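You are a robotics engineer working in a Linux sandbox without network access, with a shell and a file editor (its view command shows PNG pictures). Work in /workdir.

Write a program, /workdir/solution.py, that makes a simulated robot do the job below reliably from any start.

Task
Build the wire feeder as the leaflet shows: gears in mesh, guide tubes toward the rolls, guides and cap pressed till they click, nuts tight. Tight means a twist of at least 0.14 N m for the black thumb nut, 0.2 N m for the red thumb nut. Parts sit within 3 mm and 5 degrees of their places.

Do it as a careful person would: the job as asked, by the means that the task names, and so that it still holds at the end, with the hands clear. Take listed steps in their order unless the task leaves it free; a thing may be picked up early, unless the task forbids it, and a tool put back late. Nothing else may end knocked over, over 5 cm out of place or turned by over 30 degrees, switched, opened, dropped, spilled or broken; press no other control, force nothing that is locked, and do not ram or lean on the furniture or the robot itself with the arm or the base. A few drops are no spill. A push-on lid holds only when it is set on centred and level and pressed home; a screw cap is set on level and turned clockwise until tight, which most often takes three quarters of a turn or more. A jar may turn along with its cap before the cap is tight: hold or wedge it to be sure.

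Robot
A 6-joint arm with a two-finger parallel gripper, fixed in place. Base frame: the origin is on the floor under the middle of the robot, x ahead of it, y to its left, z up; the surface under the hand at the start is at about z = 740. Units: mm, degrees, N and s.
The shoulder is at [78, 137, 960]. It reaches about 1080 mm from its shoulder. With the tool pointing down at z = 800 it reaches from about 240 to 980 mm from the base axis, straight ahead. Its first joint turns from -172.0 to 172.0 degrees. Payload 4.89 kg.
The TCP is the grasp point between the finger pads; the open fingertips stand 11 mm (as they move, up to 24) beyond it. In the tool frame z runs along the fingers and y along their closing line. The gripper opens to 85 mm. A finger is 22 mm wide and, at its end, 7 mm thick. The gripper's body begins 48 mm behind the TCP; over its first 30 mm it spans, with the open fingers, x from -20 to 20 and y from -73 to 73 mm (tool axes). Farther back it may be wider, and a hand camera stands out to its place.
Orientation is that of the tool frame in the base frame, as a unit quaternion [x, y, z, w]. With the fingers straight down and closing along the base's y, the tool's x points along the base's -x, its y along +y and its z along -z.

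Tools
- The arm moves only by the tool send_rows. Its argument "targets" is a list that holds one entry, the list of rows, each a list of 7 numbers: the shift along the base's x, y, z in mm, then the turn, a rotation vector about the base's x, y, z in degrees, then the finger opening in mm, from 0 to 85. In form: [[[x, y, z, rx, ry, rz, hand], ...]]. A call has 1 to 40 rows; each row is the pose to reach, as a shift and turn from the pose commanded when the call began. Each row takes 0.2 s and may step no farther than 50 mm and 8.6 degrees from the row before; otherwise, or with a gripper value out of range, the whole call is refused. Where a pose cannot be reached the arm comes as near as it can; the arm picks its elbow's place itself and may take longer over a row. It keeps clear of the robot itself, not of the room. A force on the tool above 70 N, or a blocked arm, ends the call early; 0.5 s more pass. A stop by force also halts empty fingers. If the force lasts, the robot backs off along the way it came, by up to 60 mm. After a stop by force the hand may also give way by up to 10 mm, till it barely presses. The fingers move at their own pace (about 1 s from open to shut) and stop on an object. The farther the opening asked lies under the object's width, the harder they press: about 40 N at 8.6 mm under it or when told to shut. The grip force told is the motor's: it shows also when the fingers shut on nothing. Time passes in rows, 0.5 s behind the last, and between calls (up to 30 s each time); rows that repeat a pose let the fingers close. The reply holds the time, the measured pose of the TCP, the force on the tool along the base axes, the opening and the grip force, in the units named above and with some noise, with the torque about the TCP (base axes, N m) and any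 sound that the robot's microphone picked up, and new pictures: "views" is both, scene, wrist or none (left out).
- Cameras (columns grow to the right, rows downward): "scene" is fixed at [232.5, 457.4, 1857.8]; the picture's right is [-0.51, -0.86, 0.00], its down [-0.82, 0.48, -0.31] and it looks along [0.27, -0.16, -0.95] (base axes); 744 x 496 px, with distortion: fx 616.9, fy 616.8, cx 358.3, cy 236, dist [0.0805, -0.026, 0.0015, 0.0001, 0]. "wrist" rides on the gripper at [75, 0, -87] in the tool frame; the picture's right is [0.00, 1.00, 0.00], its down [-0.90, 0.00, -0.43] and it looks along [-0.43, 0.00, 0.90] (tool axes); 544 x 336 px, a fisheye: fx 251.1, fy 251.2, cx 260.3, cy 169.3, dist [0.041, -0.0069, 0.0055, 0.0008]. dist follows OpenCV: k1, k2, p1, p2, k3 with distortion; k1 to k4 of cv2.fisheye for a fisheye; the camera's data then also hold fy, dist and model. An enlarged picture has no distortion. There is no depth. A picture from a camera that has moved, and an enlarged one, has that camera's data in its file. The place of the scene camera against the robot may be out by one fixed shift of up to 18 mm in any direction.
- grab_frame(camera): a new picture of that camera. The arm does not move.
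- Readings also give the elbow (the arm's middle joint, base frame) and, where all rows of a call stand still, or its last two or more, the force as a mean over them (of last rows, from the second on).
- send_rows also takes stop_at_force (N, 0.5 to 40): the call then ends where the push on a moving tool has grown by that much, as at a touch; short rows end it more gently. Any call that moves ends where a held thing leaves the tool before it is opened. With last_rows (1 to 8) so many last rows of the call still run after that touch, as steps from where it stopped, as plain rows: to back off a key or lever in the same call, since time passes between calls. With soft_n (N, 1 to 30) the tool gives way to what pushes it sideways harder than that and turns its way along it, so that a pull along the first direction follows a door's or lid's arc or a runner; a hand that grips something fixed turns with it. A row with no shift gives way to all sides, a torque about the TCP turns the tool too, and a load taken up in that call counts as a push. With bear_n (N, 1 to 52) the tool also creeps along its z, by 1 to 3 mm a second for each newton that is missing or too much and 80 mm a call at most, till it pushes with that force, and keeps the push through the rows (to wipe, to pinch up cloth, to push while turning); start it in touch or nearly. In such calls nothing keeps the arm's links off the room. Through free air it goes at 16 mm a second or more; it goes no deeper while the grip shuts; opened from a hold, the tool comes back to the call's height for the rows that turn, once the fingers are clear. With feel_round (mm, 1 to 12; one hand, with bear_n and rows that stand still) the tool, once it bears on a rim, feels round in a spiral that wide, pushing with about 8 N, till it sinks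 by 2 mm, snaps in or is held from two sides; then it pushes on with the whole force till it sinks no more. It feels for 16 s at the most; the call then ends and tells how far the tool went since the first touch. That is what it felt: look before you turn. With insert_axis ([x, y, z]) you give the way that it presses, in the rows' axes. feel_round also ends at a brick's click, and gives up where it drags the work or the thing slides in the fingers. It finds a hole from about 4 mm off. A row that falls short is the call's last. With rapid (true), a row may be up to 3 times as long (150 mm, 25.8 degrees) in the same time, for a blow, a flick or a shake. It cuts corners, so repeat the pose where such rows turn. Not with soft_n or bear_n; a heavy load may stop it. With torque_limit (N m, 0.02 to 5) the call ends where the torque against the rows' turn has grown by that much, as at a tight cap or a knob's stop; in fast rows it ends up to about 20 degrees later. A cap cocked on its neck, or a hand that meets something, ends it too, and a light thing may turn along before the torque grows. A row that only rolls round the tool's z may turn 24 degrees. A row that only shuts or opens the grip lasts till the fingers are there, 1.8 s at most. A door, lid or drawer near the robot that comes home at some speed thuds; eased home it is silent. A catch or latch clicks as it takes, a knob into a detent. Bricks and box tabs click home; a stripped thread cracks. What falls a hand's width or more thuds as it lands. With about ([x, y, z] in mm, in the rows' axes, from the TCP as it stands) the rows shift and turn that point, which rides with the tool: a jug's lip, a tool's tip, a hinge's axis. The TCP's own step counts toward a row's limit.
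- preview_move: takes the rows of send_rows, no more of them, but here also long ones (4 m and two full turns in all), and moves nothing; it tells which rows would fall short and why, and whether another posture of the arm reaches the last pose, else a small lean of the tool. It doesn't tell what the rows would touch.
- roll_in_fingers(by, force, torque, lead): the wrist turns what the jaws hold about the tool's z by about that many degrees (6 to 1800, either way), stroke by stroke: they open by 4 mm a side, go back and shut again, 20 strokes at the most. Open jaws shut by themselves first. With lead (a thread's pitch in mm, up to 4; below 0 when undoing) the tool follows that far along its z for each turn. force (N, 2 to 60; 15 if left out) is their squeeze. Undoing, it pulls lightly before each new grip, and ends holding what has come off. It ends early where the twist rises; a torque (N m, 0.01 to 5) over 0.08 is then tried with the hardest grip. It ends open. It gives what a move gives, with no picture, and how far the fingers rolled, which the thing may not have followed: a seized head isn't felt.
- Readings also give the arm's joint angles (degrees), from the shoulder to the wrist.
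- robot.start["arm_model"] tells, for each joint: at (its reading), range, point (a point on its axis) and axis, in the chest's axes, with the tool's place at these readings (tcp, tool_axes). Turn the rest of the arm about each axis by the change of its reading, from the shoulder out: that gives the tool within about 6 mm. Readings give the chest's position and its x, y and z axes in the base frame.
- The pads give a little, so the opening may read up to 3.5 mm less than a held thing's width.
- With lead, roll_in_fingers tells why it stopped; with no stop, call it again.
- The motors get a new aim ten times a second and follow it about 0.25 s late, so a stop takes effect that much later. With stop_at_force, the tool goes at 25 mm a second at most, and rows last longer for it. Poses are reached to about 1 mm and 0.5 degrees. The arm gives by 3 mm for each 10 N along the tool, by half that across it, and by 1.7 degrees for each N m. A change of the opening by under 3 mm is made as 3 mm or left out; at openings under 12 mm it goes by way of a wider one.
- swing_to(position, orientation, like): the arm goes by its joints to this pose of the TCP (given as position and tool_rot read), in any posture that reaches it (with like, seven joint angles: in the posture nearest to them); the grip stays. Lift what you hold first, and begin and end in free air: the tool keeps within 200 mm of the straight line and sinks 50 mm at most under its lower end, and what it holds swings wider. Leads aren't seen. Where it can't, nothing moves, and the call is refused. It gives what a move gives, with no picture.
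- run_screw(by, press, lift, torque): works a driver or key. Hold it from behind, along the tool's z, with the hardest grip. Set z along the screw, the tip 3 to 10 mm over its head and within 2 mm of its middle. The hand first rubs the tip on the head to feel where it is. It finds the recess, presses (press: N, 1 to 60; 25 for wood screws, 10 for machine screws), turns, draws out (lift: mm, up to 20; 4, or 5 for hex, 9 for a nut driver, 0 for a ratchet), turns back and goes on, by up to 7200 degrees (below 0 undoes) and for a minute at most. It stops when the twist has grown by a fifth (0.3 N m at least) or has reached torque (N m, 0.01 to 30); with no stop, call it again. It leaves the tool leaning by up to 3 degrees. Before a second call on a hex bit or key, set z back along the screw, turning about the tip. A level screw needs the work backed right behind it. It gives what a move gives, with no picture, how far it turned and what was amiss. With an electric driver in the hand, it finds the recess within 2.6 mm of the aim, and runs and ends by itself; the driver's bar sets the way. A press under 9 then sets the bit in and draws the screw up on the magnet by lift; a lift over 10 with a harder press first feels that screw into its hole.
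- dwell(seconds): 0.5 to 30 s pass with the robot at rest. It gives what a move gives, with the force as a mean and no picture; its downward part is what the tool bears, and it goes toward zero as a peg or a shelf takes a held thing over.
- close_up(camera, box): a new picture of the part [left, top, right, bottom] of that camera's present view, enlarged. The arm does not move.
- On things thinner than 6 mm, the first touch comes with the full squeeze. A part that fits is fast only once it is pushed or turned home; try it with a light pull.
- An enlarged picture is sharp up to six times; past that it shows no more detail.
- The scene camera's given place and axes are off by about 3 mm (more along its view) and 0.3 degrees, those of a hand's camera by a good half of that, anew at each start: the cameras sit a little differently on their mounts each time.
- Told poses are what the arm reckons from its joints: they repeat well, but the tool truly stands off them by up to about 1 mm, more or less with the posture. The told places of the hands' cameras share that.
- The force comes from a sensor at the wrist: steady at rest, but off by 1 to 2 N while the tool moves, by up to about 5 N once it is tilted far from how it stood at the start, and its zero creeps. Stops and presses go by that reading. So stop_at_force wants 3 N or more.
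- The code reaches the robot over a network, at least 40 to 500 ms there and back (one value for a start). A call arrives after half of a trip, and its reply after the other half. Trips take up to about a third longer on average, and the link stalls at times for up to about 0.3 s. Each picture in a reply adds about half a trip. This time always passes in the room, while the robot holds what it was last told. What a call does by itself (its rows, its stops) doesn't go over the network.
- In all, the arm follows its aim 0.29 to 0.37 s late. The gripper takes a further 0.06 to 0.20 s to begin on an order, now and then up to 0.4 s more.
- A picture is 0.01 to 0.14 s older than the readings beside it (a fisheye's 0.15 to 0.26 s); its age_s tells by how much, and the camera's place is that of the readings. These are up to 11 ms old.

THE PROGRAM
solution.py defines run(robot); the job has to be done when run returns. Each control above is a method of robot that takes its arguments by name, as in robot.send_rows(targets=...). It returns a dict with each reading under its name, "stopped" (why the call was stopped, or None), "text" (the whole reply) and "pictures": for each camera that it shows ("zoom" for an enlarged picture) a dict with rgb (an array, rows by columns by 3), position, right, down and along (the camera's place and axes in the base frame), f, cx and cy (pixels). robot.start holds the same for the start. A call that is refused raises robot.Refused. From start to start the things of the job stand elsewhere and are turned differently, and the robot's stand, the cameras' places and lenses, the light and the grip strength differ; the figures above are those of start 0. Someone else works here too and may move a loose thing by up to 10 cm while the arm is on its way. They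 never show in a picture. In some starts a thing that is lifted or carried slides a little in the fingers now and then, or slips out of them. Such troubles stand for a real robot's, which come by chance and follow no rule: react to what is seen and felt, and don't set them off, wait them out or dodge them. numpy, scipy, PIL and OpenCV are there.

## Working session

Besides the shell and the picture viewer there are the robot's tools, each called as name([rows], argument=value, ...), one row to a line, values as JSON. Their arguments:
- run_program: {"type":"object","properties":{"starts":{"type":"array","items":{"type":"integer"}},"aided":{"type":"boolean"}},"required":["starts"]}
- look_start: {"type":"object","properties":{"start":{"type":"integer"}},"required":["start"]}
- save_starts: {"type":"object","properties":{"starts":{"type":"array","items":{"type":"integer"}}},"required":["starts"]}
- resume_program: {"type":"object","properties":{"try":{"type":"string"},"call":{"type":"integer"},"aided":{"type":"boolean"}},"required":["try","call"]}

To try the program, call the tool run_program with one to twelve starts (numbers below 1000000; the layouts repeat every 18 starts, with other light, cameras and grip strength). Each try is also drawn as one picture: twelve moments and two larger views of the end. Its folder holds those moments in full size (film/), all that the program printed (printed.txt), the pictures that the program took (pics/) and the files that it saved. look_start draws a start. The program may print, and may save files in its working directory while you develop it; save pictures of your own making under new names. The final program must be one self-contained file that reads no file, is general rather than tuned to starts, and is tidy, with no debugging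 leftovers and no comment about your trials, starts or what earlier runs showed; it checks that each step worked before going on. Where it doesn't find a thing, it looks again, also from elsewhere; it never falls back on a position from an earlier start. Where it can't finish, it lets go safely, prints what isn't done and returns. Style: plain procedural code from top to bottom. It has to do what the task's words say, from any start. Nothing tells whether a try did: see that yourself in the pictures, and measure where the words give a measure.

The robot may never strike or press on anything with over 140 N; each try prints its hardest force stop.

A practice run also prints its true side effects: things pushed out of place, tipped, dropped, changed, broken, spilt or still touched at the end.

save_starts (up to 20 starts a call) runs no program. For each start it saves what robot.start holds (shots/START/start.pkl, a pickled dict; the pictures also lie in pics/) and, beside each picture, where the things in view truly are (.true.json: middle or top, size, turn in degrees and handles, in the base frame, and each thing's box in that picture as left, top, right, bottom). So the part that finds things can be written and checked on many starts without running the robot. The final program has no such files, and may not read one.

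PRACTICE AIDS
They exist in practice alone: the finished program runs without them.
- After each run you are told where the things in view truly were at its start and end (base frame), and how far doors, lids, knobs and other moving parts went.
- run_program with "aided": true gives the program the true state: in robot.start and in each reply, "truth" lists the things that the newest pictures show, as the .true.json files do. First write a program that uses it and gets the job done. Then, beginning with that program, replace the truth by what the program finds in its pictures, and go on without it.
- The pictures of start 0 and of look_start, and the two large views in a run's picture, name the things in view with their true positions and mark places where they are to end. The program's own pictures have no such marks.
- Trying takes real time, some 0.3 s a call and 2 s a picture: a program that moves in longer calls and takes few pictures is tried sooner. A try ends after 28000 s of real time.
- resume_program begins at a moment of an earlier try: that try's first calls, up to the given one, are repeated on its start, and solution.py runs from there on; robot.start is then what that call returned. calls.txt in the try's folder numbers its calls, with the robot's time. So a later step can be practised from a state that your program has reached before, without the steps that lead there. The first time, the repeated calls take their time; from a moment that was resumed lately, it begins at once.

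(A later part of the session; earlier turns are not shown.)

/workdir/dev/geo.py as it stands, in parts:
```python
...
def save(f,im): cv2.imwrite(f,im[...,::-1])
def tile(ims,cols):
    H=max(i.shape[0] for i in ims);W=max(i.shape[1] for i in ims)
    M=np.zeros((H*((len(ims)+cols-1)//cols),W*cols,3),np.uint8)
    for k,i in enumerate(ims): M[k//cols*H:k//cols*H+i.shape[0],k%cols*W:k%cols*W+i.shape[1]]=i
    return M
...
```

```bash
cd /workdir && cat src/c_arm.py
```

```text
# ---------------------------------------------------------------- the arm and what it must keep clear of

def read_arm(model, chest):
    """The lengths of the arm, from its model."""
    points, across = np.array(model['point']) + chest, np.array(model['axis'][1])

    def apart(a, b):
        return length(np.cross(a - b, across))

    tcp = np.array(model['tcp']) + chest
    rig.shoulder = points[0]
    rig.upper_arm, rig.forearm = apart(points[1], points[3]), apart(points[3], points[4])
    rig.side_step = float((points[5] - points[0]) @ across)
    rig.wrist_step = abs((points[6] - points[5]) @ model['axis'][5])
    rig.hand_length = abs((tcp - points[5]) @ model['axis'][6])


def posture(tool):
    """For a tool pose: the reach that is left, the roll of the last joint, and balls that fill the links."""
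    axis = tool[:3, 2]
    wrist = tool[:3, 3] - rig.hand_length * axis - rig.shoulder
    base = np.radians(heading(wrist)) - np.arcsin(min(1, rig.side_step / np.hypot(*wrist[:2])))
    across, up = np.array([-np.sin(base), np.cos(base), 0]), np.array([0, 0, 1.0])
    back = np.cross(across, axis)
    back /= length(back)
    end = wrist + rig.wrist_step * back - rig.side_step * across
    span = length(end)
    roll = np.degrees(np.arctan2(np.cross(back, tool[:3, 0]) @ axis, back @ tool[:3, 0]))
    along = (span ** 2 + rig.upper_arm ** 2 - rig.forearm ** 2) / (2 * span)
    elbow = (along * end + np.sqrt(max(rig.upper_arm ** 2 - along ** 2, 0)) * np.cross(end, across)) / span
    centres = [wrist + 70 * axis, wrist + 10 * axis, wrist - 25 * axis, wrist + rig.wrist_step * back,
               end + 0.5 * rig.side_step * across, end + 1.15 * rig.side_step * across, end - 15 * across]
    centres += [end + k * (elbow - end) for k in np.linspace(0.1, 1, 7)]
    balls = np.c_[np.array(centres) + rig.shoulder, [48] + [60] * 6 + [52] * 6 + [75]]
    folded = min(span - 260, np.hypot(*wrist[:2]) - 240)
    return min(rig.upper_arm + rig.forearm - span, folded), roll, np.degrees(base), balls


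def reachable(tool, spare=8.0, roll_limit=168.0):
    reach, roll, _, _ = posture(tool)
    return reach > spare and abs(roll) < roll_limit


def fingertip(gap):
    """How far the fingertips stand beyond the TCP at this opening."""
    return 24.5 - 57.15 + np.sqrt(57.15 ** 2 - (gap / 2 - 5.2) ** 2)


def lattice(xs, ys, zs, radius):
    return np.array([(x, y, z, radius) for x in xs for y in ys for z in zs])


def hand_balls(gap):
    """Balls that cover the hand, in the tool frame."""
    tip, half = fingertip(gap), gap / 2
    finger = np.vstack([
        lattice(np.linspace(-10, 10, 6), half + np.array([1, 6]), tip - np.array([1, 5, 10, 16, 23, 30]), 1),
        lattice((-6, 0, 6), [half + 11.5], tip - np.array([8, 14, 20, 27, 34]), 1.5),
        lattice((-7, 7), half + np.array([8, 22]), [tip - 46], 8),
        lattice((-10, 10), [half / 2 + 10], [tip / 2 - 50], 10),
        lattice([0], [half / 2 + 40], [tip - 64], 12),
        lattice([0], [half / 4 + 50], [tip - 80], 13)])
    body = np.vstack([lattice([0], (-17, 17), (-68, -88), 25), lattice([0], [0], (-122, -150), 45),
                      [(81, 0, -99, 24), (55, 0, -113, 14), (-42, 0, -94, 21), (-42, 0, -112, 21)]])
    return np.vstack([finger, finger * [1, -1, 1, 1], body])


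def hand_screens(gap):
    """The fingers as solids that hide things from the hand camera, in the tool frame."""
    tip, half = fingertip(gap), gap / 2
    parts = []
    for side in (-1, 1):
        parts += [prism(oblong(22, 7, 0, side * (half + 3.5)), tip - 38, tip, show=''),
                  prism(oblong(16, 7, 0, side * (half + 10)), tip - 38, tip - 6, show=''),
                  prism(oblong(30, 60, 0, side * (half + 30)), tip - 80, tip - 36, show='')]
    return joined(*parts)


def block(pose, x, y, width, depth, bottom, top, rounding=0.0):
    """An obstacle: an upright block in the pose's frame, whose corners are rounded by that radius."""
    middle = pose @ shift(x, y, (bottom + top) / 2)
    return inverse(middle), np.array([width / 2 - rounding, depth / 2 - rounding, (top - bottom) / 2, rounding])


def post(pose, x, y, radius, bottom, top):
    return block(pose, x, y, 2 * radius, 2 * radius, bottom, top, radius)


def clearance(balls, obstacles):
    """The least distance between the balls and the obstacles; below zero where they overlap."""
    if not obstacles:
        return np.inf
    frames, sizes = np.array([o[0] for o in obstacles]), np.array([o[1] for o in obstacles])[:, None]
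    local = np.abs(balls[:, :3] @ frames[:, :3, :3].transpose(0, 2, 1) + frames[:, None, :3, 3]) - sizes[..., :3]
    flat = np.linalg.norm(local[..., :2].clip(0), axis=2) + local[..., :2].max(2).clip(None, 0) - sizes[..., 3]
    apart = np.hypot(flat.clip(0), local[..., 2].clip(0)) + np.maximum(flat, local[..., 2]).clip(None, 0)
    return float((apart - balls[:, 3]).min())


def carried(pose, balls):
    return np.c_[apply(pose, balls[:, :3]), balls[:, 3]]


def part_blocks(kind, pose):
    if kind == 'arm':
        return [block(pose, 0, 6, 30, 48, 0, 21.5), post(pose, 0, -33, 13, 10, 26.5),
                block(pose, 0, -27, 18, 27, 21, 25.5)]
    if 'guide' in kind:
        tube = block(pose, 0, 0, 22, 5.5, 21, 27) if kind == 'centre guide' else block(pose, 17, 0, 22, 5.5, 21, 27)
        return [block(pose, 0, 0, 12, 18, 0, 44), tube]
    if kind == 'gear':
        return [post(pose, 0, 0, 22, 0, 8), block(pose, 0, 0, 15, 15, 8, 20)]
    if kind == 'pinion':
        return [post(pose, 0, 0, 14, 0, 8), post(pose, 0, 0, 8, 8, 19.5)]
    radius, height = {'cap': (9, 15), 'roll': (18.5, 12)}.get(kind, (13, 16))
    return [post(pose, 0, 0, radius, 0, height)]


def part_balls(kind):
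    return np.c_[SHAPES[kind]['edges'][::6, :3], np.ones(len(SHAPES[kind]['edges'][::6]))]


def leaflet_blocks(pose):
    return [block(pose @ turn(x=LEAFLET_SLOPE), 0, 150, 426, 304, -30, 2), block(pose, 0, 120, 426, 150, 0, 80)]


def obstacles(without=None):
    """The feeder with all that is on it, the leaflet and the loose parts."""
    found = []
    if rig.plate is not None:
        found += [block(rig.plate, 0, 0, 200, 155, -PLATE_HEIGHT, 0), block(rig.plate, 123, 35, 48, 46, -PLATE_HEIGHT, -5)]
        found += [post(rig.plate, *at, 4.5, 0, POST_HEIGHT) for at in (DRIVE, *SHAFTS, *STUDS)]
        found += [post(rig.plate, x, y + PIN_BEHIND_STUD, 3, 0, 11) for x, y in STUDS]
    if rig.leaflet is not None:
        found += leaflet_blocks(rig.leaflet)
    for part in rig.loose + rig.fitted:
        if part is not without:
            found += part_blocks(part.kind, part.pose)
    return found


def room(tool, balls, things):
    """How far the arm, with these balls round its hand, stays from the things and the table."""
    balls = np.vstack([carried(tool, balls), posture(tool)[3]])
    return min(clearance(balls, things), float((balls[:, 2] - balls[:, 3]).min() - rig.table) + 2.0)


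# ---------------------------------------------------------------- moving

def note(reply):
    """Takes over the readings of a reply."""
    rig.reply = reply
    rig.tool = shift(*reply['position'])
    rig.tool[:3, :3] = Rotation.from_quat(reply['tool_rot']).as_matrix()
    rig.gap = reply['finger_gap']
    return reply


def send(poses, **options):
    """One call through the poses. rig.aim follows the commanded pose, which the rows count from."""
    rows = [[*(pose[:3, 3] - rig.aim[:3, 3]), *rotvec(pose @ inverse(rig.aim)), rig.opening] for pose in poses]
    reply = note(rig.robot.send_rows(targets=[[[float(value) for value in row] for row in rows]], **options))
    miss = rig.tool[:3, 3] - poses[-1][:3, 3]
    if reply['stopped'] or 'bear_n' in options or 'soft_n' in options or 'short' in reply['text']:
        rig.aim = rig.tool.copy()
    elif length(np.subtract(reply['contact_force'], rig.rest_force)) < 2.5 and length(rows[-1][:3]) > 1:
        rig.aim = shift(*(miss if length(miss) > 1.5 else 0.4 * miss)) @ poses[-1]
    else:
        rig.aim = poses[-1].copy()
    return reply


def lean_and_spin(tool):
    """An orientation as a lean from straight down and a spin that the last joint can follow without a jump."""
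    axis = np.cross([0, 0, -1], tool[:3, 2])
    lean = axis / max(length(axis), 1e-9) * angle_between([0, 0, -1], tool[:3, 2])
    spin = rotvec(turn(*-lean) @ tool @ inverse(DOWN))[2]
    _, roll, base, _ = posture(tool)
    return np.r_[lean[:2], base - roll + wrap(spin - base + roll)]


def between(start, end, step=40.0, angle=7.5):
    """Poses on the straight way from start (left out) to end."""
    a, b = (np.r_[pose[:3, 3], lean_and_spin(pose)] for pose in (start, end))
    count = int(max(1, np.ceil(length(b[:3] - a[:3]) / step), np.ceil(length(b[3:] - a[3:]) / angle)))
    stops = [a + (b - a) * k / count for k in range(1, count + 1)]
    return [shift(*s[:3]) @ turn(s[3], s[4], 0) @ turn(z=s[5]) @ DOWN for s in stops]


def follow(poses, **options):
    """Moves through the poses; returns the reply of the call that came last."""
    for first in range(0, len(poses), 20):
        reply = send(poses[first:first + 20], **options)
        if reply['stopped']:
            break
    return reply


def glide(goal, step=40.0, rest=1, **options):
    return follow(between(rig.aim, goal, step) + [goal] * rest, **options)


def set_opening(opening):
    rig.opening = float(np.clip(opening, 0, 85))
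    return send([rig.aim] * 2)


def drawn_in(pose, height):
    """The pose raised to the height, and drawn toward the shoulder as far as the reach requires."""
    pose = shift(z=max(0, height - pose[2, 3])) @ pose
    inward = (rig.shoulder - pose[:3, 3]) * [1, 1, 0]
    for _ in range(20):
        if posture(pose)[0] > 10 or length(inward) < 500:
            break
        pose = shift(*(10 * inward / length(inward))) @ pose
    return pose


def moving_balls():
    """The hand and what it holds, in the tool frame."""
    balls = hand_balls(max(rig.gap, rig.opening))
    return balls if rig.held is None else np.vstack([balls, carried(rig.held.grip, part_balls(rig.held.kind))])


def route(start, goal):
    """The corners of a clear way from start to goal, or None."""
    balls, things = moving_balls(), obstacles()
    ends = [(pose[:3, 3], room(pose, balls, things)) for pose in (start, goal)]

    def clear(pose):
        needed = min([14.0] + [own - 1 + 0.15 * length(pose[:3, 3] - at) for at, own in ends])
        return reachable(pose, 3, 173) and room(pose, balls, things) > needed

    ways = [[goal]]
    for height in rig.table + np.array([60, 90, 130, 170, 220, 280, 350]):
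        up, down = drawn_in(start, height), drawn_in(goal, height)
        ways.append([up, down, goal])
        for back in (80, 200):
            middle = between(up, down, step=20)
            ways.append([up, drawn_in(shift(x=-back) @ middle[len(middle) // 2], height), down, goal])
            ways.append([up, shift(x=-back) @ up, shift(x=-back) @ down, down, goal])
    for way in sorted(ways, key=lambda way: sum(length((b - a)[:3, 3]) for a, b in zip([start] + way, way))):
        if all(clear(pose) for a, b in zip([start] + way, way) for pose in between(a, b, 12, 6)):
            return way
    return None


def travel(goal):
    """Goes to the pose by a clear way; tells whether it got there."""
    way = route(rig.aim, goal)
    if way is None:
        return False
    poses = [pose for a, b in zip([rig.aim] + way, way) for pose in between(a, b)]
    return not follow(poses + [goal] * 2)['stopped'] and length((rig.tool - goal)[:3, 3]) < 4


# ---------------------------------------------------------------- taking pictures

def camera_pose(picture):
    pose = shift(*picture['position'])
    pose[:3, :3] = Rotation.from_matrix(np.array([picture['right'], picture['down'], picture['along']]).T).as_matrix()
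    return pose


def fisheye(points):
    """Pixels in the hand camera's plain view of points in its frame."""
    lens, aside = rig.lens, np.hypot(points[:, 0], points[:, 1]) + 1e-9
    angle = np.arctan2(aside, points[:, 2])
    angle = angle * (1 + sum(k * angle ** (2 * n + 2) for n, k in enumerate(lens['dist'])))
    return points[:, :2] * (angle / aside)[:, None] * [lens['f'], lens['fy']] + [lens['cx'], lens['cy']]


def snapshot(target, radius):
    """An enlarged picture of all within radius of the target point."""
    middle = apply(inverse(rig.tool @ rig.mount @ rig.mount_error), target)
    right = np.cross([0, 1, 0], middle)
    down = np.cross(middle, right)
    around = [middle + side * radius * axis / length(axis) for axis in (right, down) for side in (-1, 1)]
    pixels = fisheye(np.array(around))
    limit = np.array(rig.lens['rgb'].shape[1::-1])
    box = np.r_[np.clip(pixels.min(0), 0, limit - 40), np.clip(pixels.max(0), 40, limit)]
    picture = rig.robot.close_up(camera='wrist', box=[int(round(value)) for value in box])['pictures']['zoom']
    told = camera_pose(picture)
    tool = told @ inverse(rig.mount)
    return {'rgb': picture['rgb'], 'tones': tones(picture['rgb']), 'f': float(picture['f']),
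            'centre': np.array([picture['cx'], picture['cy']], np.float32), 'told': told, 'tool': tool,
            'camera': told @ rig.mount_error, 'screens': moved(hand_screens(rig.gap), tool)['solids']}


def wake(robot):
    rig.robot = robot
    note(robot.start)
    read_arm(robot.start['arm_model'], np.array(robot.start['chest position']))
    rig.aim, rig.opening, rig.rest_force = rig.tool.copy(), 85.0, np.zeros(3)
    rig.lens = robot.start['pictures']['wrist']
    rig.mount, rig.mount_error = inverse(rig.tool) @ camera_pose(rig.lens), np.eye(4)
    rig.table, rig.plate, rig.leaflet, rig.held = TABLE, None, None, None
    rig.loose, rig.fitted = [], []
```

```bash
cd /workdir && cat src/d_look.py dev/x_survey.py dev/lib.py dev/build.py; ls dev runs
```

```text
# ---------------------------------------------------------------- looking round

def viewpoints(target, distance, ahead=10.0):
    """Clear tool poses that show the target from that distance, seen that many degrees ahead; the best first."""
    bearing = heading(target - rig.shoulder)
    camera = rig.mount[:3, 3] + distance * np.array([-np.sin(np.radians(ahead)), 0, np.cos(np.radians(ahead))])
    balls, things, spin_now = moving_balls(), obstacles(), lean_and_spin(rig.aim)[2]
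    options = [(lean + 0.1 * abs(bearing + spin - spin_now) + 0.05 * abs(spin), lean, spin)
               for lean in (0, 10, 20, 30, 40) for spin in range(-150, 151, 30)]
    for _, lean, spin in sorted(options):
        pose = shift(*target) @ turn(z=bearing) @ turn(y=-lean) @ turn(z=spin) @ DOWN @ shift(*-camera)
        if reachable(pose, 15) and room(pose, balls, things) > 15:
            yield pose


def view(target, distance, radius, ahead=10.0, skip=0):
    """Moves the camera over the target and takes a picture; None where there is no way."""
    for number, pose in enumerate(viewpoints(np.array(target, float), distance, ahead)):
        if number >= skip and travel(pose):
            return snapshot(target, radius)
    return None


def plan_view(shot, origin, half_width, half_depth, scale=1.0):
    """The picture as seen from above on the plane of origin: colours, what is in view, and the points."""
    xs, ys = (np.arange(-half, half, 1 / scale) for half in (half_width, half_depth))
    points = apply(origin, np.stack([*np.meshgrid(xs, ys), np.zeros((len(ys), len(xs)))], -1))
    pixels = project(shot, apply(inverse(shot['camera']), points))
    return sample(shot['rgb'], pixels).astype(np.float32), inside(shot, pixels, 2), points


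def blobs(mask, least, most):
    count, labels, stats, _ = cv2.connectedComponentsWithStats(mask.astype(np.uint8))
    return [labels == k for k in range(1, count) if least <= stats[k, cv2.CC_STAT_AREA] <= most]


def plate_in(shot, target):
    """The plate's pose, from its two outer blue sockets, or None."""
    image, seen, points = plan_view(shot, shift(*target), 300, 400)
    blue = seen & (image[..., 2] > 1.5 * image[..., 0] + 8) & (image[..., 2] > 1.2 * image[..., 1])
    spots = [points[blob].mean(0) for blob in blobs(blue, 100, 450)]
    best, best_share = None, 0.6
    for a in spots:
        for b in spots:
            if abs(length(b - a) - 2 * SOCKETS[2][0]) < 8:
                pose = shift(*(a + b) / 2) @ turn(z=heading(b - a)) @ shift(y=-SOCKETS[1][1])
                pose, share = fit(shot, PLATE, pose, [5, 5, 10, 0, 0, 3], (4, 4, 3, 2, 1.5))
                if share > best_share:
                    best, best_share = pose, share
    return best


def find_feeder():
    for x, y in [(x, y) for x in (660, 500, 800) for y in (220, -120, 520, -450)]:
        target = np.array([x, y, TABLE + PLATE_HEIGHT])
        shot = view(target, 410, 230)
        rig.plate = None if shot is None else plate_in(shot, target)
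        if rig.plate is not None:
            rig.table = rig.plate[2, 3] - PLATE_HEIGHT
            return True
    return False


def calibrate():
    """Finds how the hand camera truly sits, and the plate, from views of the plate from all sides."""
    middle = apply(rig.plate, [0, -10, 0])
    spin_now = heading(middle - rig.shoulder) - 10
    views = [(-140, 0, 130), (-90, 0, 70), (-45, -22, 110), (0, 0, 70), (45, 22, 110), (90, 0, 70), (140, 0, 130)]
    shots = []
    for spin, lean, height in views:
        pose = shift(*middle) @ turn(z=spin_now + spin) @ turn(y=lean) @ shift(35, 0, height) @ DOWN
        if reachable(pose) and room(pose, moving_balls(), obstacles()) > 15 and travel(pose):
            shots.append(snapshot(middle, 100))
    if len(shots) < 4:
        return False
    rig.mount = nudged(rig.mount, np.r_[0, 0, 0, 0, 0, 0])

    def locate(shot, x):
        return shot['told'] @ nudged(np.eye(4), x[:6]), nudged(rig.plate, x[6:])

    spread = [2, 2, 2, 0.3, 0.3, 0.3, 5, 5, 3, 0.1, 0.1, 2]
    x, share = adjust(shots, PLATE, locate, spread, (6, 6, 5, 4, 3, 2, 2) + FINE)
    rig.mount_error, rig.plate = nudged(np.eye(4), x[:6]), nudged(rig.plate, x[6:])
    rig.table = rig.plate[2, 3] - PLATE_HEIGHT
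    rig.debug = shots, x, share
    return share > 0.6
import pickle,time
def slim(s): return {k:v for k,v in s.items() if k!='tones'}
def run(robot):
    wake(robot)
    print(find_feeder(), rig.plate[:3,3].round(1), rotvec(rig.plate).round(1), rig.reply['t'])
    out=dict(plate0=rig.plate,survey=[],close=[])
    out['leaf']=[slim(view(apply(rig.plate,[0,190,-30]),480,300,ahead=22))]
    rig.leaflet=rig.plate@shift(0,180,-59)
    for x in (-400,0,400):
        for y in ((-170,150) if x!=0 else (150,-170)):
            tgt=apply(rig.plate,[x,y,-50])
            s=view(tgt,400,230)
            if s is None: print('no view',x,y); continue
            s['target']=tgt; out['survey'].append(slim(s))
    print(calibrate(),rig.debug[1].round(2),round(rig.debug[2],2),len(rig.debug[0]),rig.plate[:3,3].round(1),rig.reply['t'])
    out['cal']=[slim(s) for s in rig.debug[0]]
    for s in rig.debug[0]:
        P,sh=fit(dict(s,camera=s['told']@rig.mount_error),PLATE,rig.plate,[1,1,1,0,0,.2]); print((P-rig.plate)[:3,3].round(2),end=' ')
    out['plate']=rig.plate; out['err']=rig.mount_error
    pickle.dump(out,open('log.pkl','wb'))
import sys,glob,pickle,json,os,time
import numpy as np
np.set_printoptions(suppress=True,linewidth=200,precision=2)
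exec(''.join(open(f).read() for f in sorted(glob.glob('/workdir/src/[a-y]_*.py'))))
from geo import tile,save
def mkshot(c):
    T=np.eye(4); T[:3,:3]=np.array([c['right'],c['down'],c['along']]).T; T[:3,3]=c['position']
    return dict(camera=T,f=c['f'],centre=np.array([c['cx'],c['cy']],np.float32),rgb=c['rgb'],tones=tones(c['rgb']),screens=[])
def overlay(shot,items,gain=1,up=1,txt=None,screens=()):
    im=(255*(shot['rgb']/255.)**(1/gain)).astype(np.uint8)
    if up!=1: im=cv2.resize(im,None,fx=up,fy=up,interpolation=cv2.INTER_AREA if up<1 else cv2.INTER_CUBIC)
    for shape,pose in items:
        for u in edges_in_view(shot,shape,pose,screens)[1]:
            cv2.circle(im,tuple(int(round(((v+.5)*up-.5)*8)) for v in u),6,(255,0,255),-1,cv2.LINE_AA,3)
    if txt: cv2.putText(im,txt,(3,14),0,.45,(0,255,0),1,cv2.LINE_AA)
    return im
NAMES={'black pinion':'pinion','cream gear':'gear','steel feed roll':'roll','green pressure arm':'arm','black thumb nut':'black nut','red thumb nut':'red nut','white inlet guide':'inlet guide','blue centre guide':'centre guide','brass outlet guide':'outlet guide','yellow shaft cap':'cap'}
def truepose(t):
    k=NAMES[t['name']]; T=shift(*t['centre'][:2],740)@turn(z=t['yaw'])
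    if k=='arm': T=T@shift(0,8,0)
    if 'guide' in k:
        T=T@shift(0,22,9)@turn(x=90)
        if k=='inlet guide': T=T@shift(-11,0,0)
        if k=='outlet guide': T=T@turn(z=180)@shift(-11,0,0)
    return k,T
import glob,sys
src=''.join(open(f).read() for f in sorted(glob.glob('/workdir/src/[a-y]_*.py')))
for f in sys.argv[1:]: src+='\n\n'+open(f).read()
open('/workdir/solution.py','w').write(src)
compile(src,'solution.py','exec')
dev:
ba.npy
ba.py
ba14.npy
ba14.py
base.py
build.py
geo.py
lib.py
mont.py
quiet.txt
t1.py
t2.py
x2.py
x_survey.py

runs:
002_start0
003_start0
004_start0
005_start0
006_start14
007_start9
008_start9
009_start3
009_start9
```

View /workdir/start0/pics/000_scene.png

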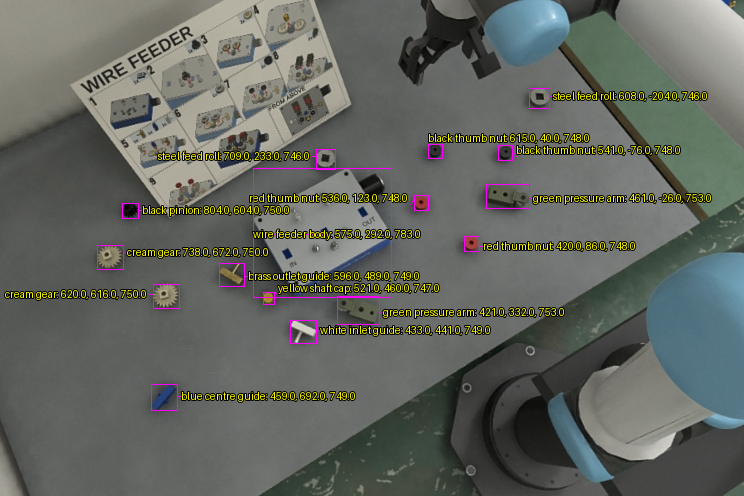

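```bash
cd /workdir && cat dev/geo.py; ls runs/009_start9 shots/0 shots/0/pics; cat runs/009_start9/printed.txt | tail -40; python3 -c "
import json;d=json.load(open('shots/0/pics/000_scene.true.json'));print(json.dumps(d)[:3000])"
```

```text
import numpy as np, cv2, pickle
def proj(c,P):
    A=np.array([c['right'],c['down'],c['along']]); q=(np.asarray(P,float)-c['position'])@A.T
    return np.stack([c['f']*q[...,0]/q[...,2]+c['cx'],c['f']*q[...,1]/q[...,2]+c['cy']],-1)
def rect(c,O,U,V,ur,vr,s,grid=10,gain=1.0):
    u=np.arange(ur[0],ur[1],1/s); v=np.arange(vr[0],vr[1],1/s)
    P=np.array(O,float)+u[None,:,None]*np.array(U,float)+v[:,None,None]*np.array(V,float)
    m=proj(c,P).astype(np.float32)
    im=cv2.remap(np.ascontiguousarray(c['rgb']),m[...,0],m[...,1],cv2.INTER_CUBIC)
    if gain!=1: im=(255*(im/255.)**(1/gain)).astype(np.uint8)
    if grid:
        o=im.copy()
        for a in range(int(np.ceil(ur[0]/grid))*grid,int(ur[1]),grid):
            x=int(round((a-ur[0])*s)); cv2.line(o,(x,0),(x,im.shape[0]),(0,255,0),1); cv2.putText(im,str(a),(x+1,10),0,.33,(255,255,0)); cv2.putText(o,str(a),(x+1,10),0,.33,(255,255,0))
        for a in range(int(np.ceil(vr[0]/grid))*grid,int(vr[1]),grid):
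            y=int(round((a-vr[0])*s)); cv2.line(o,(0,y),(im.shape[1],y),(0,255,0),1); cv2.putText(im,str(a),(1,y-1),0,.33,(255,255,0)); cv2.putText(o,str(a),(1,y-1),0,.33,(255,255,0))
        im=cv2.addWeighted(im,.78,o,.22,0)
    return im
def save(f,im): cv2.imwrite(f,im[...,::-1])
def tile(ims,cols):
    H=max(i.shape[0] for i in ims);W=max(i.shape[1] for i in ims)
    M=np.zeros((H*((len(ims)+cols-1)//cols),W*cols,3),np.uint8)
    for k,i in enumerate(ims): M[k//cols*H:k//cols*H+i.shape[0],k%cols*W:k%cols*W+i.shape[1]]=i
    return M
from scipy.spatial.transform import Rotation as Rot
from scipy.optimize import least_squares
def circle(x,y,z,r,n=24,a0=0,a1=360):
    a=np.radians(a0+(np.arange(n)+.5)*(a1-a0)/n); c,s=np.cos(a),np.sin(a)
    return np.c_[x+r*c,y+r*s,np.full(n,z),-s,c,0*a]
def line(a,b,n,m=.12):
    a,b=np.array(a,float),np.array(b,float); t=np.linspace(m,1-m,n)[:,None]
    return np.c_[a+t*(b-a),np.tile((b-a)/np.linalg.norm(b-a),(n,1))]
def box(x,y,z,w,h,n=6,m=.12):
    c=[(x-w/2,y-h/2,z),(x+w/2,y-h/2,z),(x+w/2,y+h/2,z),(x-w/2,y+h/2,z)]
    return np.vstack([line(c[i],c[(i+1)%4],n,m) for i in range(4)])
def prep(c):
    if 'im' not in c: c['im']=cv2.GaussianBlur(np.sqrt(c['rgb'].astype(np.float32)+2),(0,0),.8)
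    return c['im']
def find(c,M,reach):
    im=prep(c); u=proj(c,M[:,:3]); t=proj(c,M[:,:3]+.1*M[:,3:6])-u; t/=np.linalg.norm(t,axis=1)[:,None]; n=np.c_[t[:,1],-t[:,0]]
    s=np.arange(-reach-1,reach+1.01,.5); g=0
    for k in (-2,0,2):
        m=(u[:,None]+s[None,:,None]*n[:,None]+k*t[:,None]).astype(np.float32)
        g=g+cv2.remap(im,m[...,0],m[...,1],cv2.INTER_LINEAR,borderMode=cv2.BORDER_REPLICATE)/3
    g=np.linalg.norm(g[:,2:]-g[:,:-2],axis=2); s=s[1:-1]
    i=np.argmax(g[:,1:-1]*np.exp(-.5*(s[1:-1]/reach)**2),1)+1; r=np.arange(len(i))
    a,b,d=g[r,i-1],g[r,i],g[r,i+1]
    off=s[i]+.5*np.clip(.5*(a-d)/np.minimum(a-2*b+d,-1e-6),-1,1)
    H,W=im.shape[:2]; ok=(u[:,0]>reach)&(u[:,0]<W-reach)&(u[:,1]>reach)&(u[:,1]<H-reach)&(b>.25)
    return u+off[:,None]*n,n,ok
def Rz(a): return Rot.from_euler('z',a,degrees=True).as_matrix()
def place(M,R,p): return np.c_[M[:,:3]@R.T+p,M[:,3:6]@R.T]
def fixcam(c,h):
    A=np.array([c['right'],c['down'],c['along']]); d=dict(c)
    d['position']=c['position']+h[:3]@A; B=Rot.from_rotvec(h[3:6],degrees=True).as_matrix()@A
    d['right'],d['down'],d['along']=B
    return d
runs/009_start9:
calls.txt
film
film.png
log.pkl
pics
printed.txt
solution.py

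shots/0:
pics
start.pkl

shots/0/pics:
000_scene.json
000_scene.png
000_scene.true.json
000_wrist.json
000_wrist.png
000_wrist.true.json
True [722.2 313.5 796.6] [  0.    0.  -89.9] 2.6
True [ 0.96  0.81 -1.19 -0.09 -0.24  0.13  1.81  0.78  1.17 -0.02 -0.03 -0.26] 0.96 7 [724.  314.2 797.8] 46.9
[-0.01  0.03 -0.09] [-0.04  0.12  0.09] [ 0.1  -0.06  0.08] [-0.17 -0.07 -0.04] [0.16 0.11 0.07] [-0.05  0.02 -0.18] [ 0.03 -0.13  0.14] {"time_s": 0.0, "things": [{"name": "black pinion", "centre": [804.0, 604.0, 750.0], "size": [28.0, 28.0, 20.0], "yaw": 52.0, "tilt": 0, "foot_top_z": [740.0, 759.0], "box": [122, 203, 138, 218]}, {"name": "cream gear", "centre": [620.0, 616.0, 750.0], "size": [44.0, 44.0, 20.0], "yaw": -106.0, "tilt": 0, "foot_top_z": [740.0, 760.0], "box": [153, 284, 179, 308]}, {"name": "steel feed roll", "centre": [608.0, -204.0, 746.0], "size": [37.0, 37.0, 12.0], "yaw": -121.0, "tilt": 0, "foot_top_z": [740.0, 752.0], "box": [529, 88, 549, 108]}, {"name": "green pressure arm", "centre": [421.0, 332.0, 753.0], "size": [30.0, 76.0, 26.0], "yaw": 131.0, "tilt": 0, "foot_top_z": [740.0, 766.0], "box": [337, 296, 379, 324]}, {"name": "cream gear", "centre": [738.0, 672.0, 750.0], "size": [44.0, 44.0, 20.0], "yaw": 175.0, "tilt": 0, "foot_top_z": [740.0, 760.0], "box": [97, 245, 123, 269]}, {"name": "steel feed roll", "centre": [709.0, 233.0, 746.0], "size": [37.0, 37.0, 12.0], "yaw": 50.0, "tilt": 0, "foot_top_z": [740.0, 752.0], "box": [316, 149, 335, 169]}, {"name": "green pressure arm", "centre": [461.0, -26.0, 753.0], "size": [30.0, 76.0, 26.0], "yaw": -45.0, "tilt": 0, "foot_top_z": [740.0, 766.0], "box": [486, 184, 529, 208]}, {"name": "black thumb nut", "centre": [615.0, 40.0, 748.0], "size": [26.0, 26.0, 16.0], "yaw": 142.0, "tilt": 0, "foot_top_z": [740.0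, 756.0], "box": [428, 144, 442, 158]}, {"name": "red thumb nut", "centre": [536.0, 123.0, 748.0], "size": [26.0, 26.0, 16.0], "yaw": 148.0, "tilt": 0, "foot_top_z": [740.0, 756.0], "box": [414, 195, 428, 210]}, {"name": "black thumb nut", "centre": [541.0, -76.0, 748.0], "size": [26.0, 26.0, 16.0], "yaw": 150.0, "tilt": 0, "foot_top_z": [740.0, 756.0], "box": [498, 145, 512, 160]}, {"name": "red thumb nut", "centre": [420.0, 86.0, 748.0], "size": [26.0, 26.0, 16.0], "yaw": 170.0, "tilt": 0, "foot_top_z": [740.0, 756.0], "box": [464, 236, 479, 251]}, {"name": "white inlet guide", "centre": [433.0, 441.0, 749.0], "size": [34.0, 18.0, 44.0], "yaw": 125.0, "tilt": 90, "foot_top_z": [740.0, 758.0], "box": [290, 320, 316, 343]}, {"name": "blue centre guide", "centre": [459.0, 692.0, 749.0], "size": [22.0, 18.0, 44.0], "yaw": -159.0, "tilt": 90, "foot_top_z": [740.0, 758.0], "box": [151, 384, 177, 410]}, {"name": "brass outlet guide", "centre": [596.0, 489.0, 749.0], "size": [34.0, 18.0, 44.0], "yaw": 119.0, "tilt": 90, "foot_top_z": [740.0, 758.0], "box": [219, 263, 244, 286]}, {"name": "yellow shaft cap", "centre": [521.0, 460.0, 747.0], "size": [18.0, 18.0, 15.0], "yaw": -13.0, "tilt": 0, "foot_top_z": [740.0, 755.0], "box": [263, 292, 274, 304]}, {"name": "wire feeder body", "centre": [575.0, 292.0, 783.0], "size": [246.0, 155.0, 87.0], "yaw": -90.0, "tilt": 0, "foot_top_z": [740.0, 827.0], "box": [253, 168, 391, 297]}]}
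```

```bash
cd /workdir && cat > dev/v1.py <<'E'
from lib import *
L=pickle.load(open(sys.argv[1]+'/log.pkl','rb'))
ims=[cv2.resize(s['rgb'],(400,400),interpolation=cv2.INTER_AREA) for s in L['leaf']+L['survey']]
save('pics/v.png',tile(ims,4))
for s in L['leaf']+L['survey']: print(s['f'],s['told'][:3,3],s['told'][:3,2])
E
python3 dev/v1.py runs/009_start9
```

```text
376.5 [ 673.1  226.9 1173.9] [ 0.54  0.2  -0.81]
393.6 [ 449.4  628.6 1124.2] [ 0.47  0.31 -0.82]
393.6 [ 677.6  544.1 1053.2] [ 0.62  0.55 -0.56]
393.6 [ 744.9  265.2 1122.9] [ 0.54  0.21 -0.82]
393.6 [ 493.1  276.7 1140.3] [ 0.37  0.23 -0.9 ]
393.6 [ 487.4 -110.5 1140.4] [ 0.41  0.15 -0.9 ]
393.6 [ 809.3 -113.5 1140.2] [ 0.4   0.17 -0.9 ]
```

View /workdir/pics/v.png

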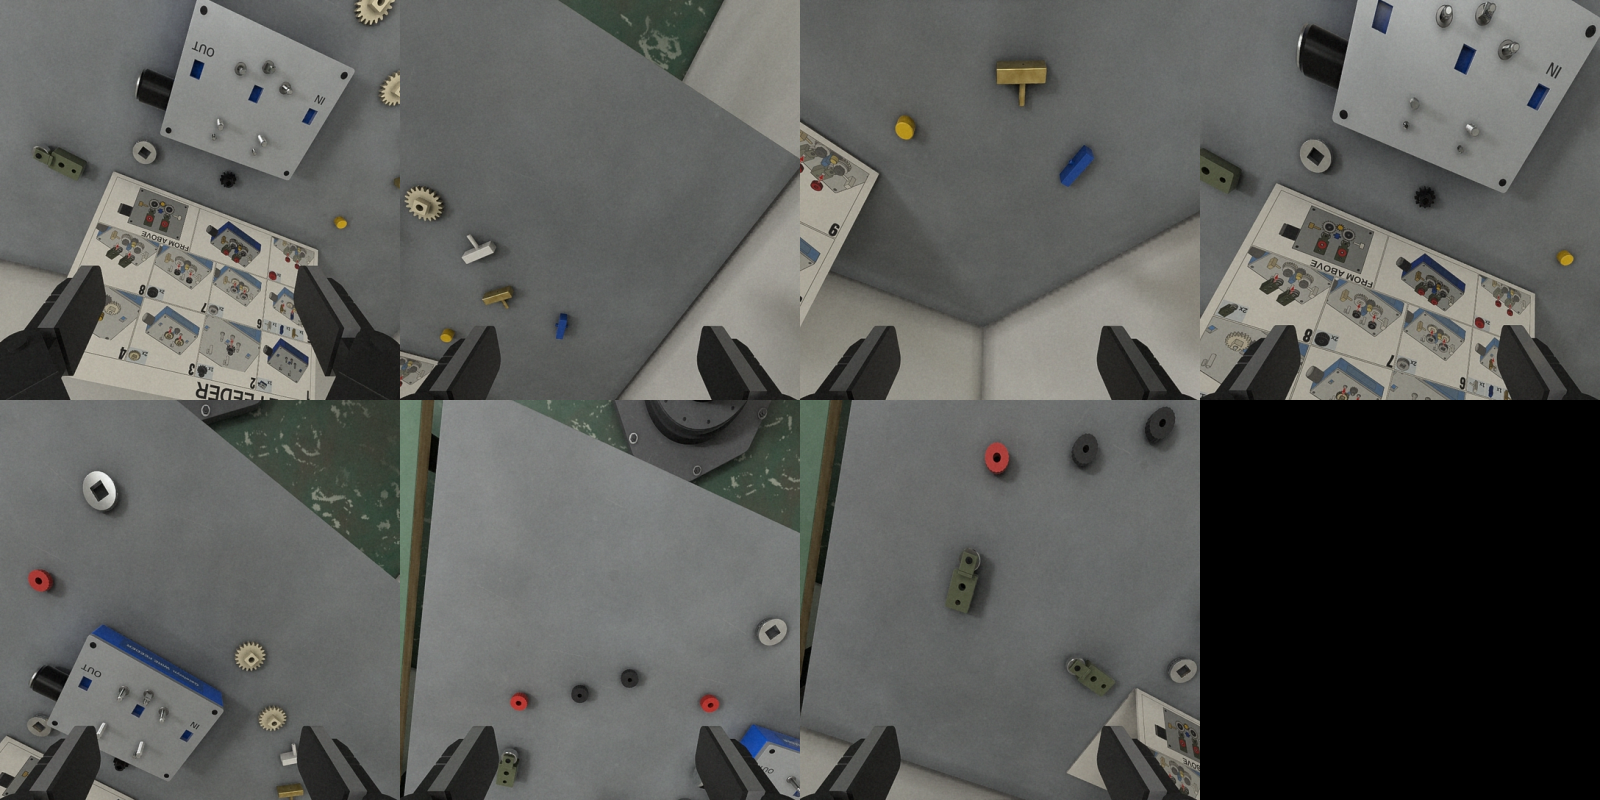

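```bash
cd /workdir && python3 dev/build.py dev/x_survey.py && python3 - <<'E'
import json,glob,numpy as np
for s in range(18):
    T={}
    for f in glob.glob(f'shots/{s}/pics/*.true.json'):
        for t in json.load(open(f))['things']: T[(t['name'],tuple(t['centre']))]=t
    b=[t for t in T.values() if 'body' in t['name']][0]
    far=[(t['name'].split()[-1] if 'guide' not in t['name'] else t['name'].split()[0],int(np.hypot(t['centre'][0]-60,t['centre'][1])),int((t['yaw']-np.degrees(np.arctan2(t['centre'][1],t['centre'][0]-60))+180)%360-180)) for t in T.values() if np.hypot(t['centre'][0]-60,t['centre'][1])>890]
    print(s,len(T),b['centre'][:2],far)
E
```

```text
0 16 [575.0, 292.0] [('pinion', 958, 12), ('gear', 954, 130)]
1 16 [625.0, 292.0] [('pinion', 996, 6), ('gear', 953, 96)]
2 16 [675.0, 242.0] [('pinion', 890, 81), ('brass', 955, 8)]
3 16 [725.0, -208.0] [('roll', 989, 54), ('roll', 911, 14)]
4 16 [725.0, -108.0] []
5 16 [625.0, 192.0] [('pinion', 934, -118), ('brass', 896, -33)]Traceback (most recent call last):
  File "<stdin>", line 6, in <module>
IndexError: list index out of range
```

run_program(starts=[19,25,30,33])

```text
start 19: the program ran to its end; ended at 57 s after 31 calls; force stops 0; side effects: none; picture: runs/010_start19/film.png
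truly, at the start (base frame, mm): black pinion middle [643.0, 808.0, 750.0], turned 61.0 degrees; cream gear middle [777.0, 628.0, 750.0], turned 138.0 degrees; steel feed roll middle [494.0, 298.0, 746.0], turned 168.0 degrees; green pressure arm middle [735.0, 94.0, 753.0], turned 8.0 degrees; cream gear middle [627.0, 533.0, 750.0], turned -78.0 degrees; steel feed roll middle [411.0, 115.0, 746.0], turned -103.0 degrees; green pressure arm middle [691.0, -86.0, 753.0], turned 152.0 degrees; black thumb nut middle [770.0, -3.0, 748.0], turned 175.0 degrees; red thumb nut middle [680.0, 79.0, 748.0], turned 18.0 degrees; black thumb nut middle [468.0, -9.0, 748.0], turned 33.0 degrees; red thumb nut middle [496.0, 110.0, 748.0], turned -51.0 degrees; white inlet guide middle [467.0, 675.0, 749.0], turned -5.0 degrees; blue centre guide middle [540.0, 538.0, 749.0], turned -76.0 degrees; brass outlet guide middle [511.0, 741.0, 749.0], turned -27.0 degrees; yellow shaft cap middle [750.0, 368.0, 747.0], turned -15.0 degrees
truly, at the end (base frame, mm): black pinion middle [643.0, 808.0, 750.0], turned 61.0 degrees; cream gear middle [777.0, 628.0, 750.0], turned 138.0 degrees; steel feed roll middle [494.0, 298.0, 746.0], turned 168.0 degrees; green pressure arm middle [735.0, 94.0, 753.0], turned 8.0 degrees; cream gear middle [627.0, 533.0, 750.0], turned -78.0 degrees; steel feed roll middle [411.0, 115.0, 746.0], turned -103.0 degrees; green pressure arm middle [691.0, -86.0, 753.0], turned 152.0 degrees; black thumb nut middle [770.0, -3.0, 748.0], turned 175.0 degrees; red thumb nut middle [680.0, 79.0, 748.0], turned 18.0 degrees; black thumb nut middle [468.0, -9.0, 748.0], turned 33.0 degrees; red thumb nut middle [496.0, 110.0, 748.0], turned -51.0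 degrees; white inlet guide middle [467.0, 675.0, 749.0], turned -5.0 degrees; blue centre guide middle [540.0, 538.0, 749.0], turned -76.0 degrees; brass outlet guide middle [511.0, 741.0, 749.0], turned -27.0 degrees; yellow shaft cap middle [750.0, 368.0, 747.0], turned -15.0 degrees; wire feeder body middle [625.0, 292.0, 783.0], turned -90.0 degrees
True [626.  314.7 797.3] [  0.    0.  -89.9] 3.3
True [ 0.72 -1.27 -2.42 -0.07  0.04  0.3  -1.3   1.29  1.13  0.05 -0.   -0.25] 0.98 7 [624.7 316.  798.5] 56.4
[-0.05  0.03 -0.01] [ 0.16  0.04 -0.04] [-0.   -0.01  0.06] [ 0.03 -0.13  0.11] [-0.1   0.03 -0.13] [-0.05 -0.1  -0.12] [ 0.02  0.12 -0.01]

start 25: the program ran to its end; ended at 47 s after 31 calls; force stops 0; side effects: none; picture: runs/010_start25/film.png
truly, at the start (base frame, mm): black pinion middle [506.0, 486.0, 750.0], turned -139.0 degrees; cream gear middle [702.0, 767.0, 750.0], turned 27.0 degrees; steel feed roll middle [593.0, -35.0, 746.0], turned -29.0 degrees; green pressure arm middle [705.0, -44.0, 753.0], turned 15.0 degrees; cream gear middle [814.0, 533.0, 750.0], turned -115.0 degrees; steel feed roll middle [802.0, -76.0, 746.0], turned -81.0 degrees; green pressure arm middle [734.0, 53.0, 753.0], turned 164.0 degrees; black thumb nut middle [904.0, -16.0, 748.0], turned 111.0 degrees; red thumb nut middle [803.0, 33.0, 748.0], turned -6.0 degrees; black thumb nut middle [534.0, 231.0, 748.0], turned -161.0 degrees; red thumb nut middle [935.0, 50.0, 748.0], turned -15.0 degrees; white inlet guide middle [606.0, 402.0, 749.0], turned -97.0 degrees; blue centre guide middle [559.0, 304.0, 749.0], turned -57.0 degrees; brass outlet guide middle [737.0, 510.0, 749.0], turned -122.0 degrees; yellow shaft cap middle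 [646.0, 559.0, 747.0], turned 137.0 degrees; wire feeder body middle [725.0, 242.0, 783.0], turned -90.0 degrees
truly, at the end (base frame, mm): black pinion middle [506.0, 486.0, 750.0], turned -139.0 degrees; cream gear middle [702.0, 767.0, 750.0], turned 27.0 degrees; steel feed roll middle [593.0, -35.0, 746.0], turned -29.0 degrees; green pressure arm middle [705.0, -44.0, 753.0], turned 15.0 degrees; cream gear middle [814.0, 533.0, 750.0], turned -115.0 degrees; steel feed roll middle [802.0, -76.0, 746.0], turned -81.0 degrees; green pressure arm middle [734.0, 53.0, 753.0], turned 164.0 degrees; black thumb nut middle [904.0, -16.0, 748.0], turned 111.0 degrees; red thumb nut middle [803.0, 33.0, 748.0], turned -6.0 degrees; black thumb nut middle [534.0, 231.0, 748.0], turned -161.0 degrees; red thumb nut middle [935.0, 50.0, 748.0], turned -15.0 degrees; white inlet guide middle [606.0, 402.0, 749.0], turned -97.0 degrees; blue centre guide middle [559.0, 304.0, 749.0], turned -57.0 degrees; brass outlet guide middle [737.0, 510.0, 749.0], turned -122.0 degrees; yellow shaft cap middle [646.0, 559.0, 747.0], turned 137.0 degrees; wire feeder body middle [725.0, 242.0, 783.0], turned -90.0 degrees
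True [725.3 264.2 799.2] [ -0.   -0.  -90.2] 2.0
True [ 0.31 -1.51 -0.09  0.03  0.11  0.02 -1.53  1.08 -1.01  0.03  0.    0.03] 0.98 7 [723.8 265.3 798.1] 47.1
[ 0.11  0.05 -0.03] [ 0.04 -0.04 -0.1 ] [-0.02  0.02 -0.01] [ 0.08 -0.06 -0.08] [-0.07  0.   -0.  ] [ 0.06 -0.09  0.09] [-0.2   0.15  0.07]

start 30: the program ran to its end; ended at 60 s after 31 calls; force stops 0; side effects: none; picture: runs/010_start30/film.png
truly, at the start (base frame, mm): black pinion middle [874.0, 524.0, 750.0], turned 161.0 degrees; cream gear middle [519.0, 171.0, 750.0], turned -44.0 degrees; steel feed roll middle [607.0, -144.0, 746.0], turned 41.0 degrees; green pressure arm middle [738.0, -69.0, 753.0], turned 72.0 degrees; cream gear middle [744.0, 347.0, 750.0], turned 131.0 degrees; steel feed roll middle [828.0, -49.0, 746.0], turned -113.0 degrees; green pressure arm middle [724.0, -158.0, 753.0], turned 61.0 degrees; black thumb nut middle [832.0, -181.0, 748.0], turned 138.0 degrees; red thumb nut middle [705.0, -228.0, 748.0], turned 122.0 degrees; black thumb nut middle [852.0, 71.0, 748.0], turned 57.0 degrees; red thumb nut middle [620.0, -228.0, 748.0], turned 1.0 degrees; white inlet guide middle [669.0, 354.0, 749.0], turned 145.0 degrees; blue centre guide middle [694.0, 479.0, 749.0], turned -143.0 degrees; brass outlet guide middle [839.0, 349.0, 749.0], turned -151.0 degrees; yellow shaft cap middle [750.0, 603.0, 747.0], turned -133.0 degrees
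truly, at the end (base frame, mm): black pinion middle [874.0, 524.0, 750.0], turned 161.0 degrees; cream gear middle [519.0, 171.0, 750.0], turned -44.0 degrees; steel feed roll middle [607.0, -144.0, 746.0], turned 41.0 degrees; green pressure arm middle [738.0, -69.0, 753.0], turned 72.0 degrees; cream gear middle [744.0, 347.0, 750.0], turned 131.0 degrees; steel feed roll middle [828.0, -49.0, 746.0], turned -113.0 degrees; green pressure arm middle [724.0, -158.0, 753.0], turned 61.0 degrees; black thumb nut middle [832.0, -181.0, 748.0], turned 138.0 degrees; red thumb nut middle [705.0, -228.0, 748.0], turned 122.0 degrees; black thumb nut middle [852.0, 71.0, 748.0], turned 57.0 degrees; red thumb nut middle [620.0, -228.0, 748.0], turned 1.0 degrees; white inlet guide middle [669.0, 354.0, 749.0], turned 145.0 degrees; blue centre guide middle [694.0, 479.0, 749.0], turned -143.0 degrees; brass outlet guide middle [839.0, 349.0, 749.0], turned -151.0 degrees; yellow shaft cap middle [750.0, 603.0, 747.0], turned -133.0 degrees; wire feeder body middle [725.0, 142.0, 783.0], turned -90.0 degrees
True [723.3 164.6 794.1] [ -0.  -0. -90.] 3.1
True [ 0.8   1.56 -3.29 -0.17 -0.27  0.28  1.6   0.34  3.93  0.05  0.   -0.37] 0.97 7 [724.9 164.9 798. ] 59.4
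[-0.07  0.01  0.  ] [-0.01 -0.07 -0.19] [ 0.13  0.04 -0.03] [-0.06 -0.11 -0.01] [-0.1   0.2   0.08] [ 0.1  -0.05 -0.05] [0.1  0.02 0.19]

start 33: the program ran to its end; ended at 45 s after 31 calls; force stops 0; side effects: none; picture: runs/010_start33/film.png
truly, at the start (base frame, mm): black pinion middle [410.0, 467.0, 750.0], turned -67.0 degrees; cream gear middle [697.0, 421.0, 750.0], turned -169.0 degrees; steel feed roll middle [747.0, 136.0, 746.0], turned -160.0 degrees; green pressure arm middle [682.0, -149.0, 753.0], turned 114.0 degrees; cream gear middle [621.0, 533.0, 750.0], turned 48.0 degrees; steel feed roll middle [492.0, 285.0, 746.0], turned 24.0 degrees; green pressure arm middle [700.0, -45.0, 753.0], turned 69.0 degrees; black thumb nut middle [579.0, 18.0, 748.0], turned -131.0 degrees; red thumb nut middle [481.0, 61.0, 748.0], turned -168.0 degrees; black thumb nut middle [647.0, 33.0, 748.0], turned 150.0 degrees; red thumb nut middle [480.0, -179.0, 748.0], turned 176.0 degrees; white inlet guide middle [760.0, 352.0, 749.0], turned 66.0 degrees; blue centre guide middle [591.0, 606.0, 749.0], turned 165.0 degrees; brass outlet guide middle [792.0, 419.0, 749.0], turned 91.0 degrees; yellow shaft cap middle [540.0, 361.0, 747.0], turned 148.0 degrees; wire feeder body middle [625.0, 192.0, 783.0], turned -90.0 degrees
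truly, at the end (base frame, mm): black pinion middle [410.0, 467.0, 750.0], turned -67.0 degrees; cream gear middle [697.0, 421.0, 750.0], turned -169.0 degrees; steel feed roll middle [747.0, 136.0, 746.0], turned -160.0 degrees; green pressure arm middle [682.0, -149.0, 753.0], turned 114.0 degrees; cream gear middle [621.0, 533.0, 750.0], turned 48.0 degrees; steel feed roll middle [492.0, 285.0, 746.0], turned 24.0 degrees; green pressure arm middle [700.0, -45.0, 753.0], turned 69.0 degrees; black thumb nut middle [579.0, 18.0, 748.0], turned -131.0 degrees; red thumb nut middle [481.0, 61.0, 748.0], turned -168.0 degrees; black thumb nut middle [647.0, 33.0, 748.0], turned 150.0 degrees; red thumb nut middle [480.0, -179.0, 748.0], turned 176.0 degrees; white inlet guide middle [760.0, 352.0, 749.0], turned 66.0 degrees; blue centre guide middle [591.0, 606.0, 749.0], turned 165.0 degrees; brass outlet guide middle [792.0, 419.0, 749.0], turned 91.0 degrees; yellow shaft cap middle [540.0, 361.0, 747.0], turned 148.0 degrees; wire feeder body middle [625.0, 192.0, 783.0], turned -90.0 degrees
True [625.4 213.5 797.1] [ -0.   -0.  -90.1] 3.3
True [ 0.18 -0.33 -0.94  0.    0.2  -0.37 -0.96  0.83  1.24 -0.   -0.01  0.39] 0.96 7 [624.4 214.3 798.4] 45.2
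[-0.11 -0.03  0.06] [ 0.   -0.03  0.15] [0.08 0.23 0.07] [-0.14 -0.06 -0.25] [ 0.07 -0.13 -0.29] [0.05 0.09 0.21] [ 0.05 -0.06 -0.08]
```

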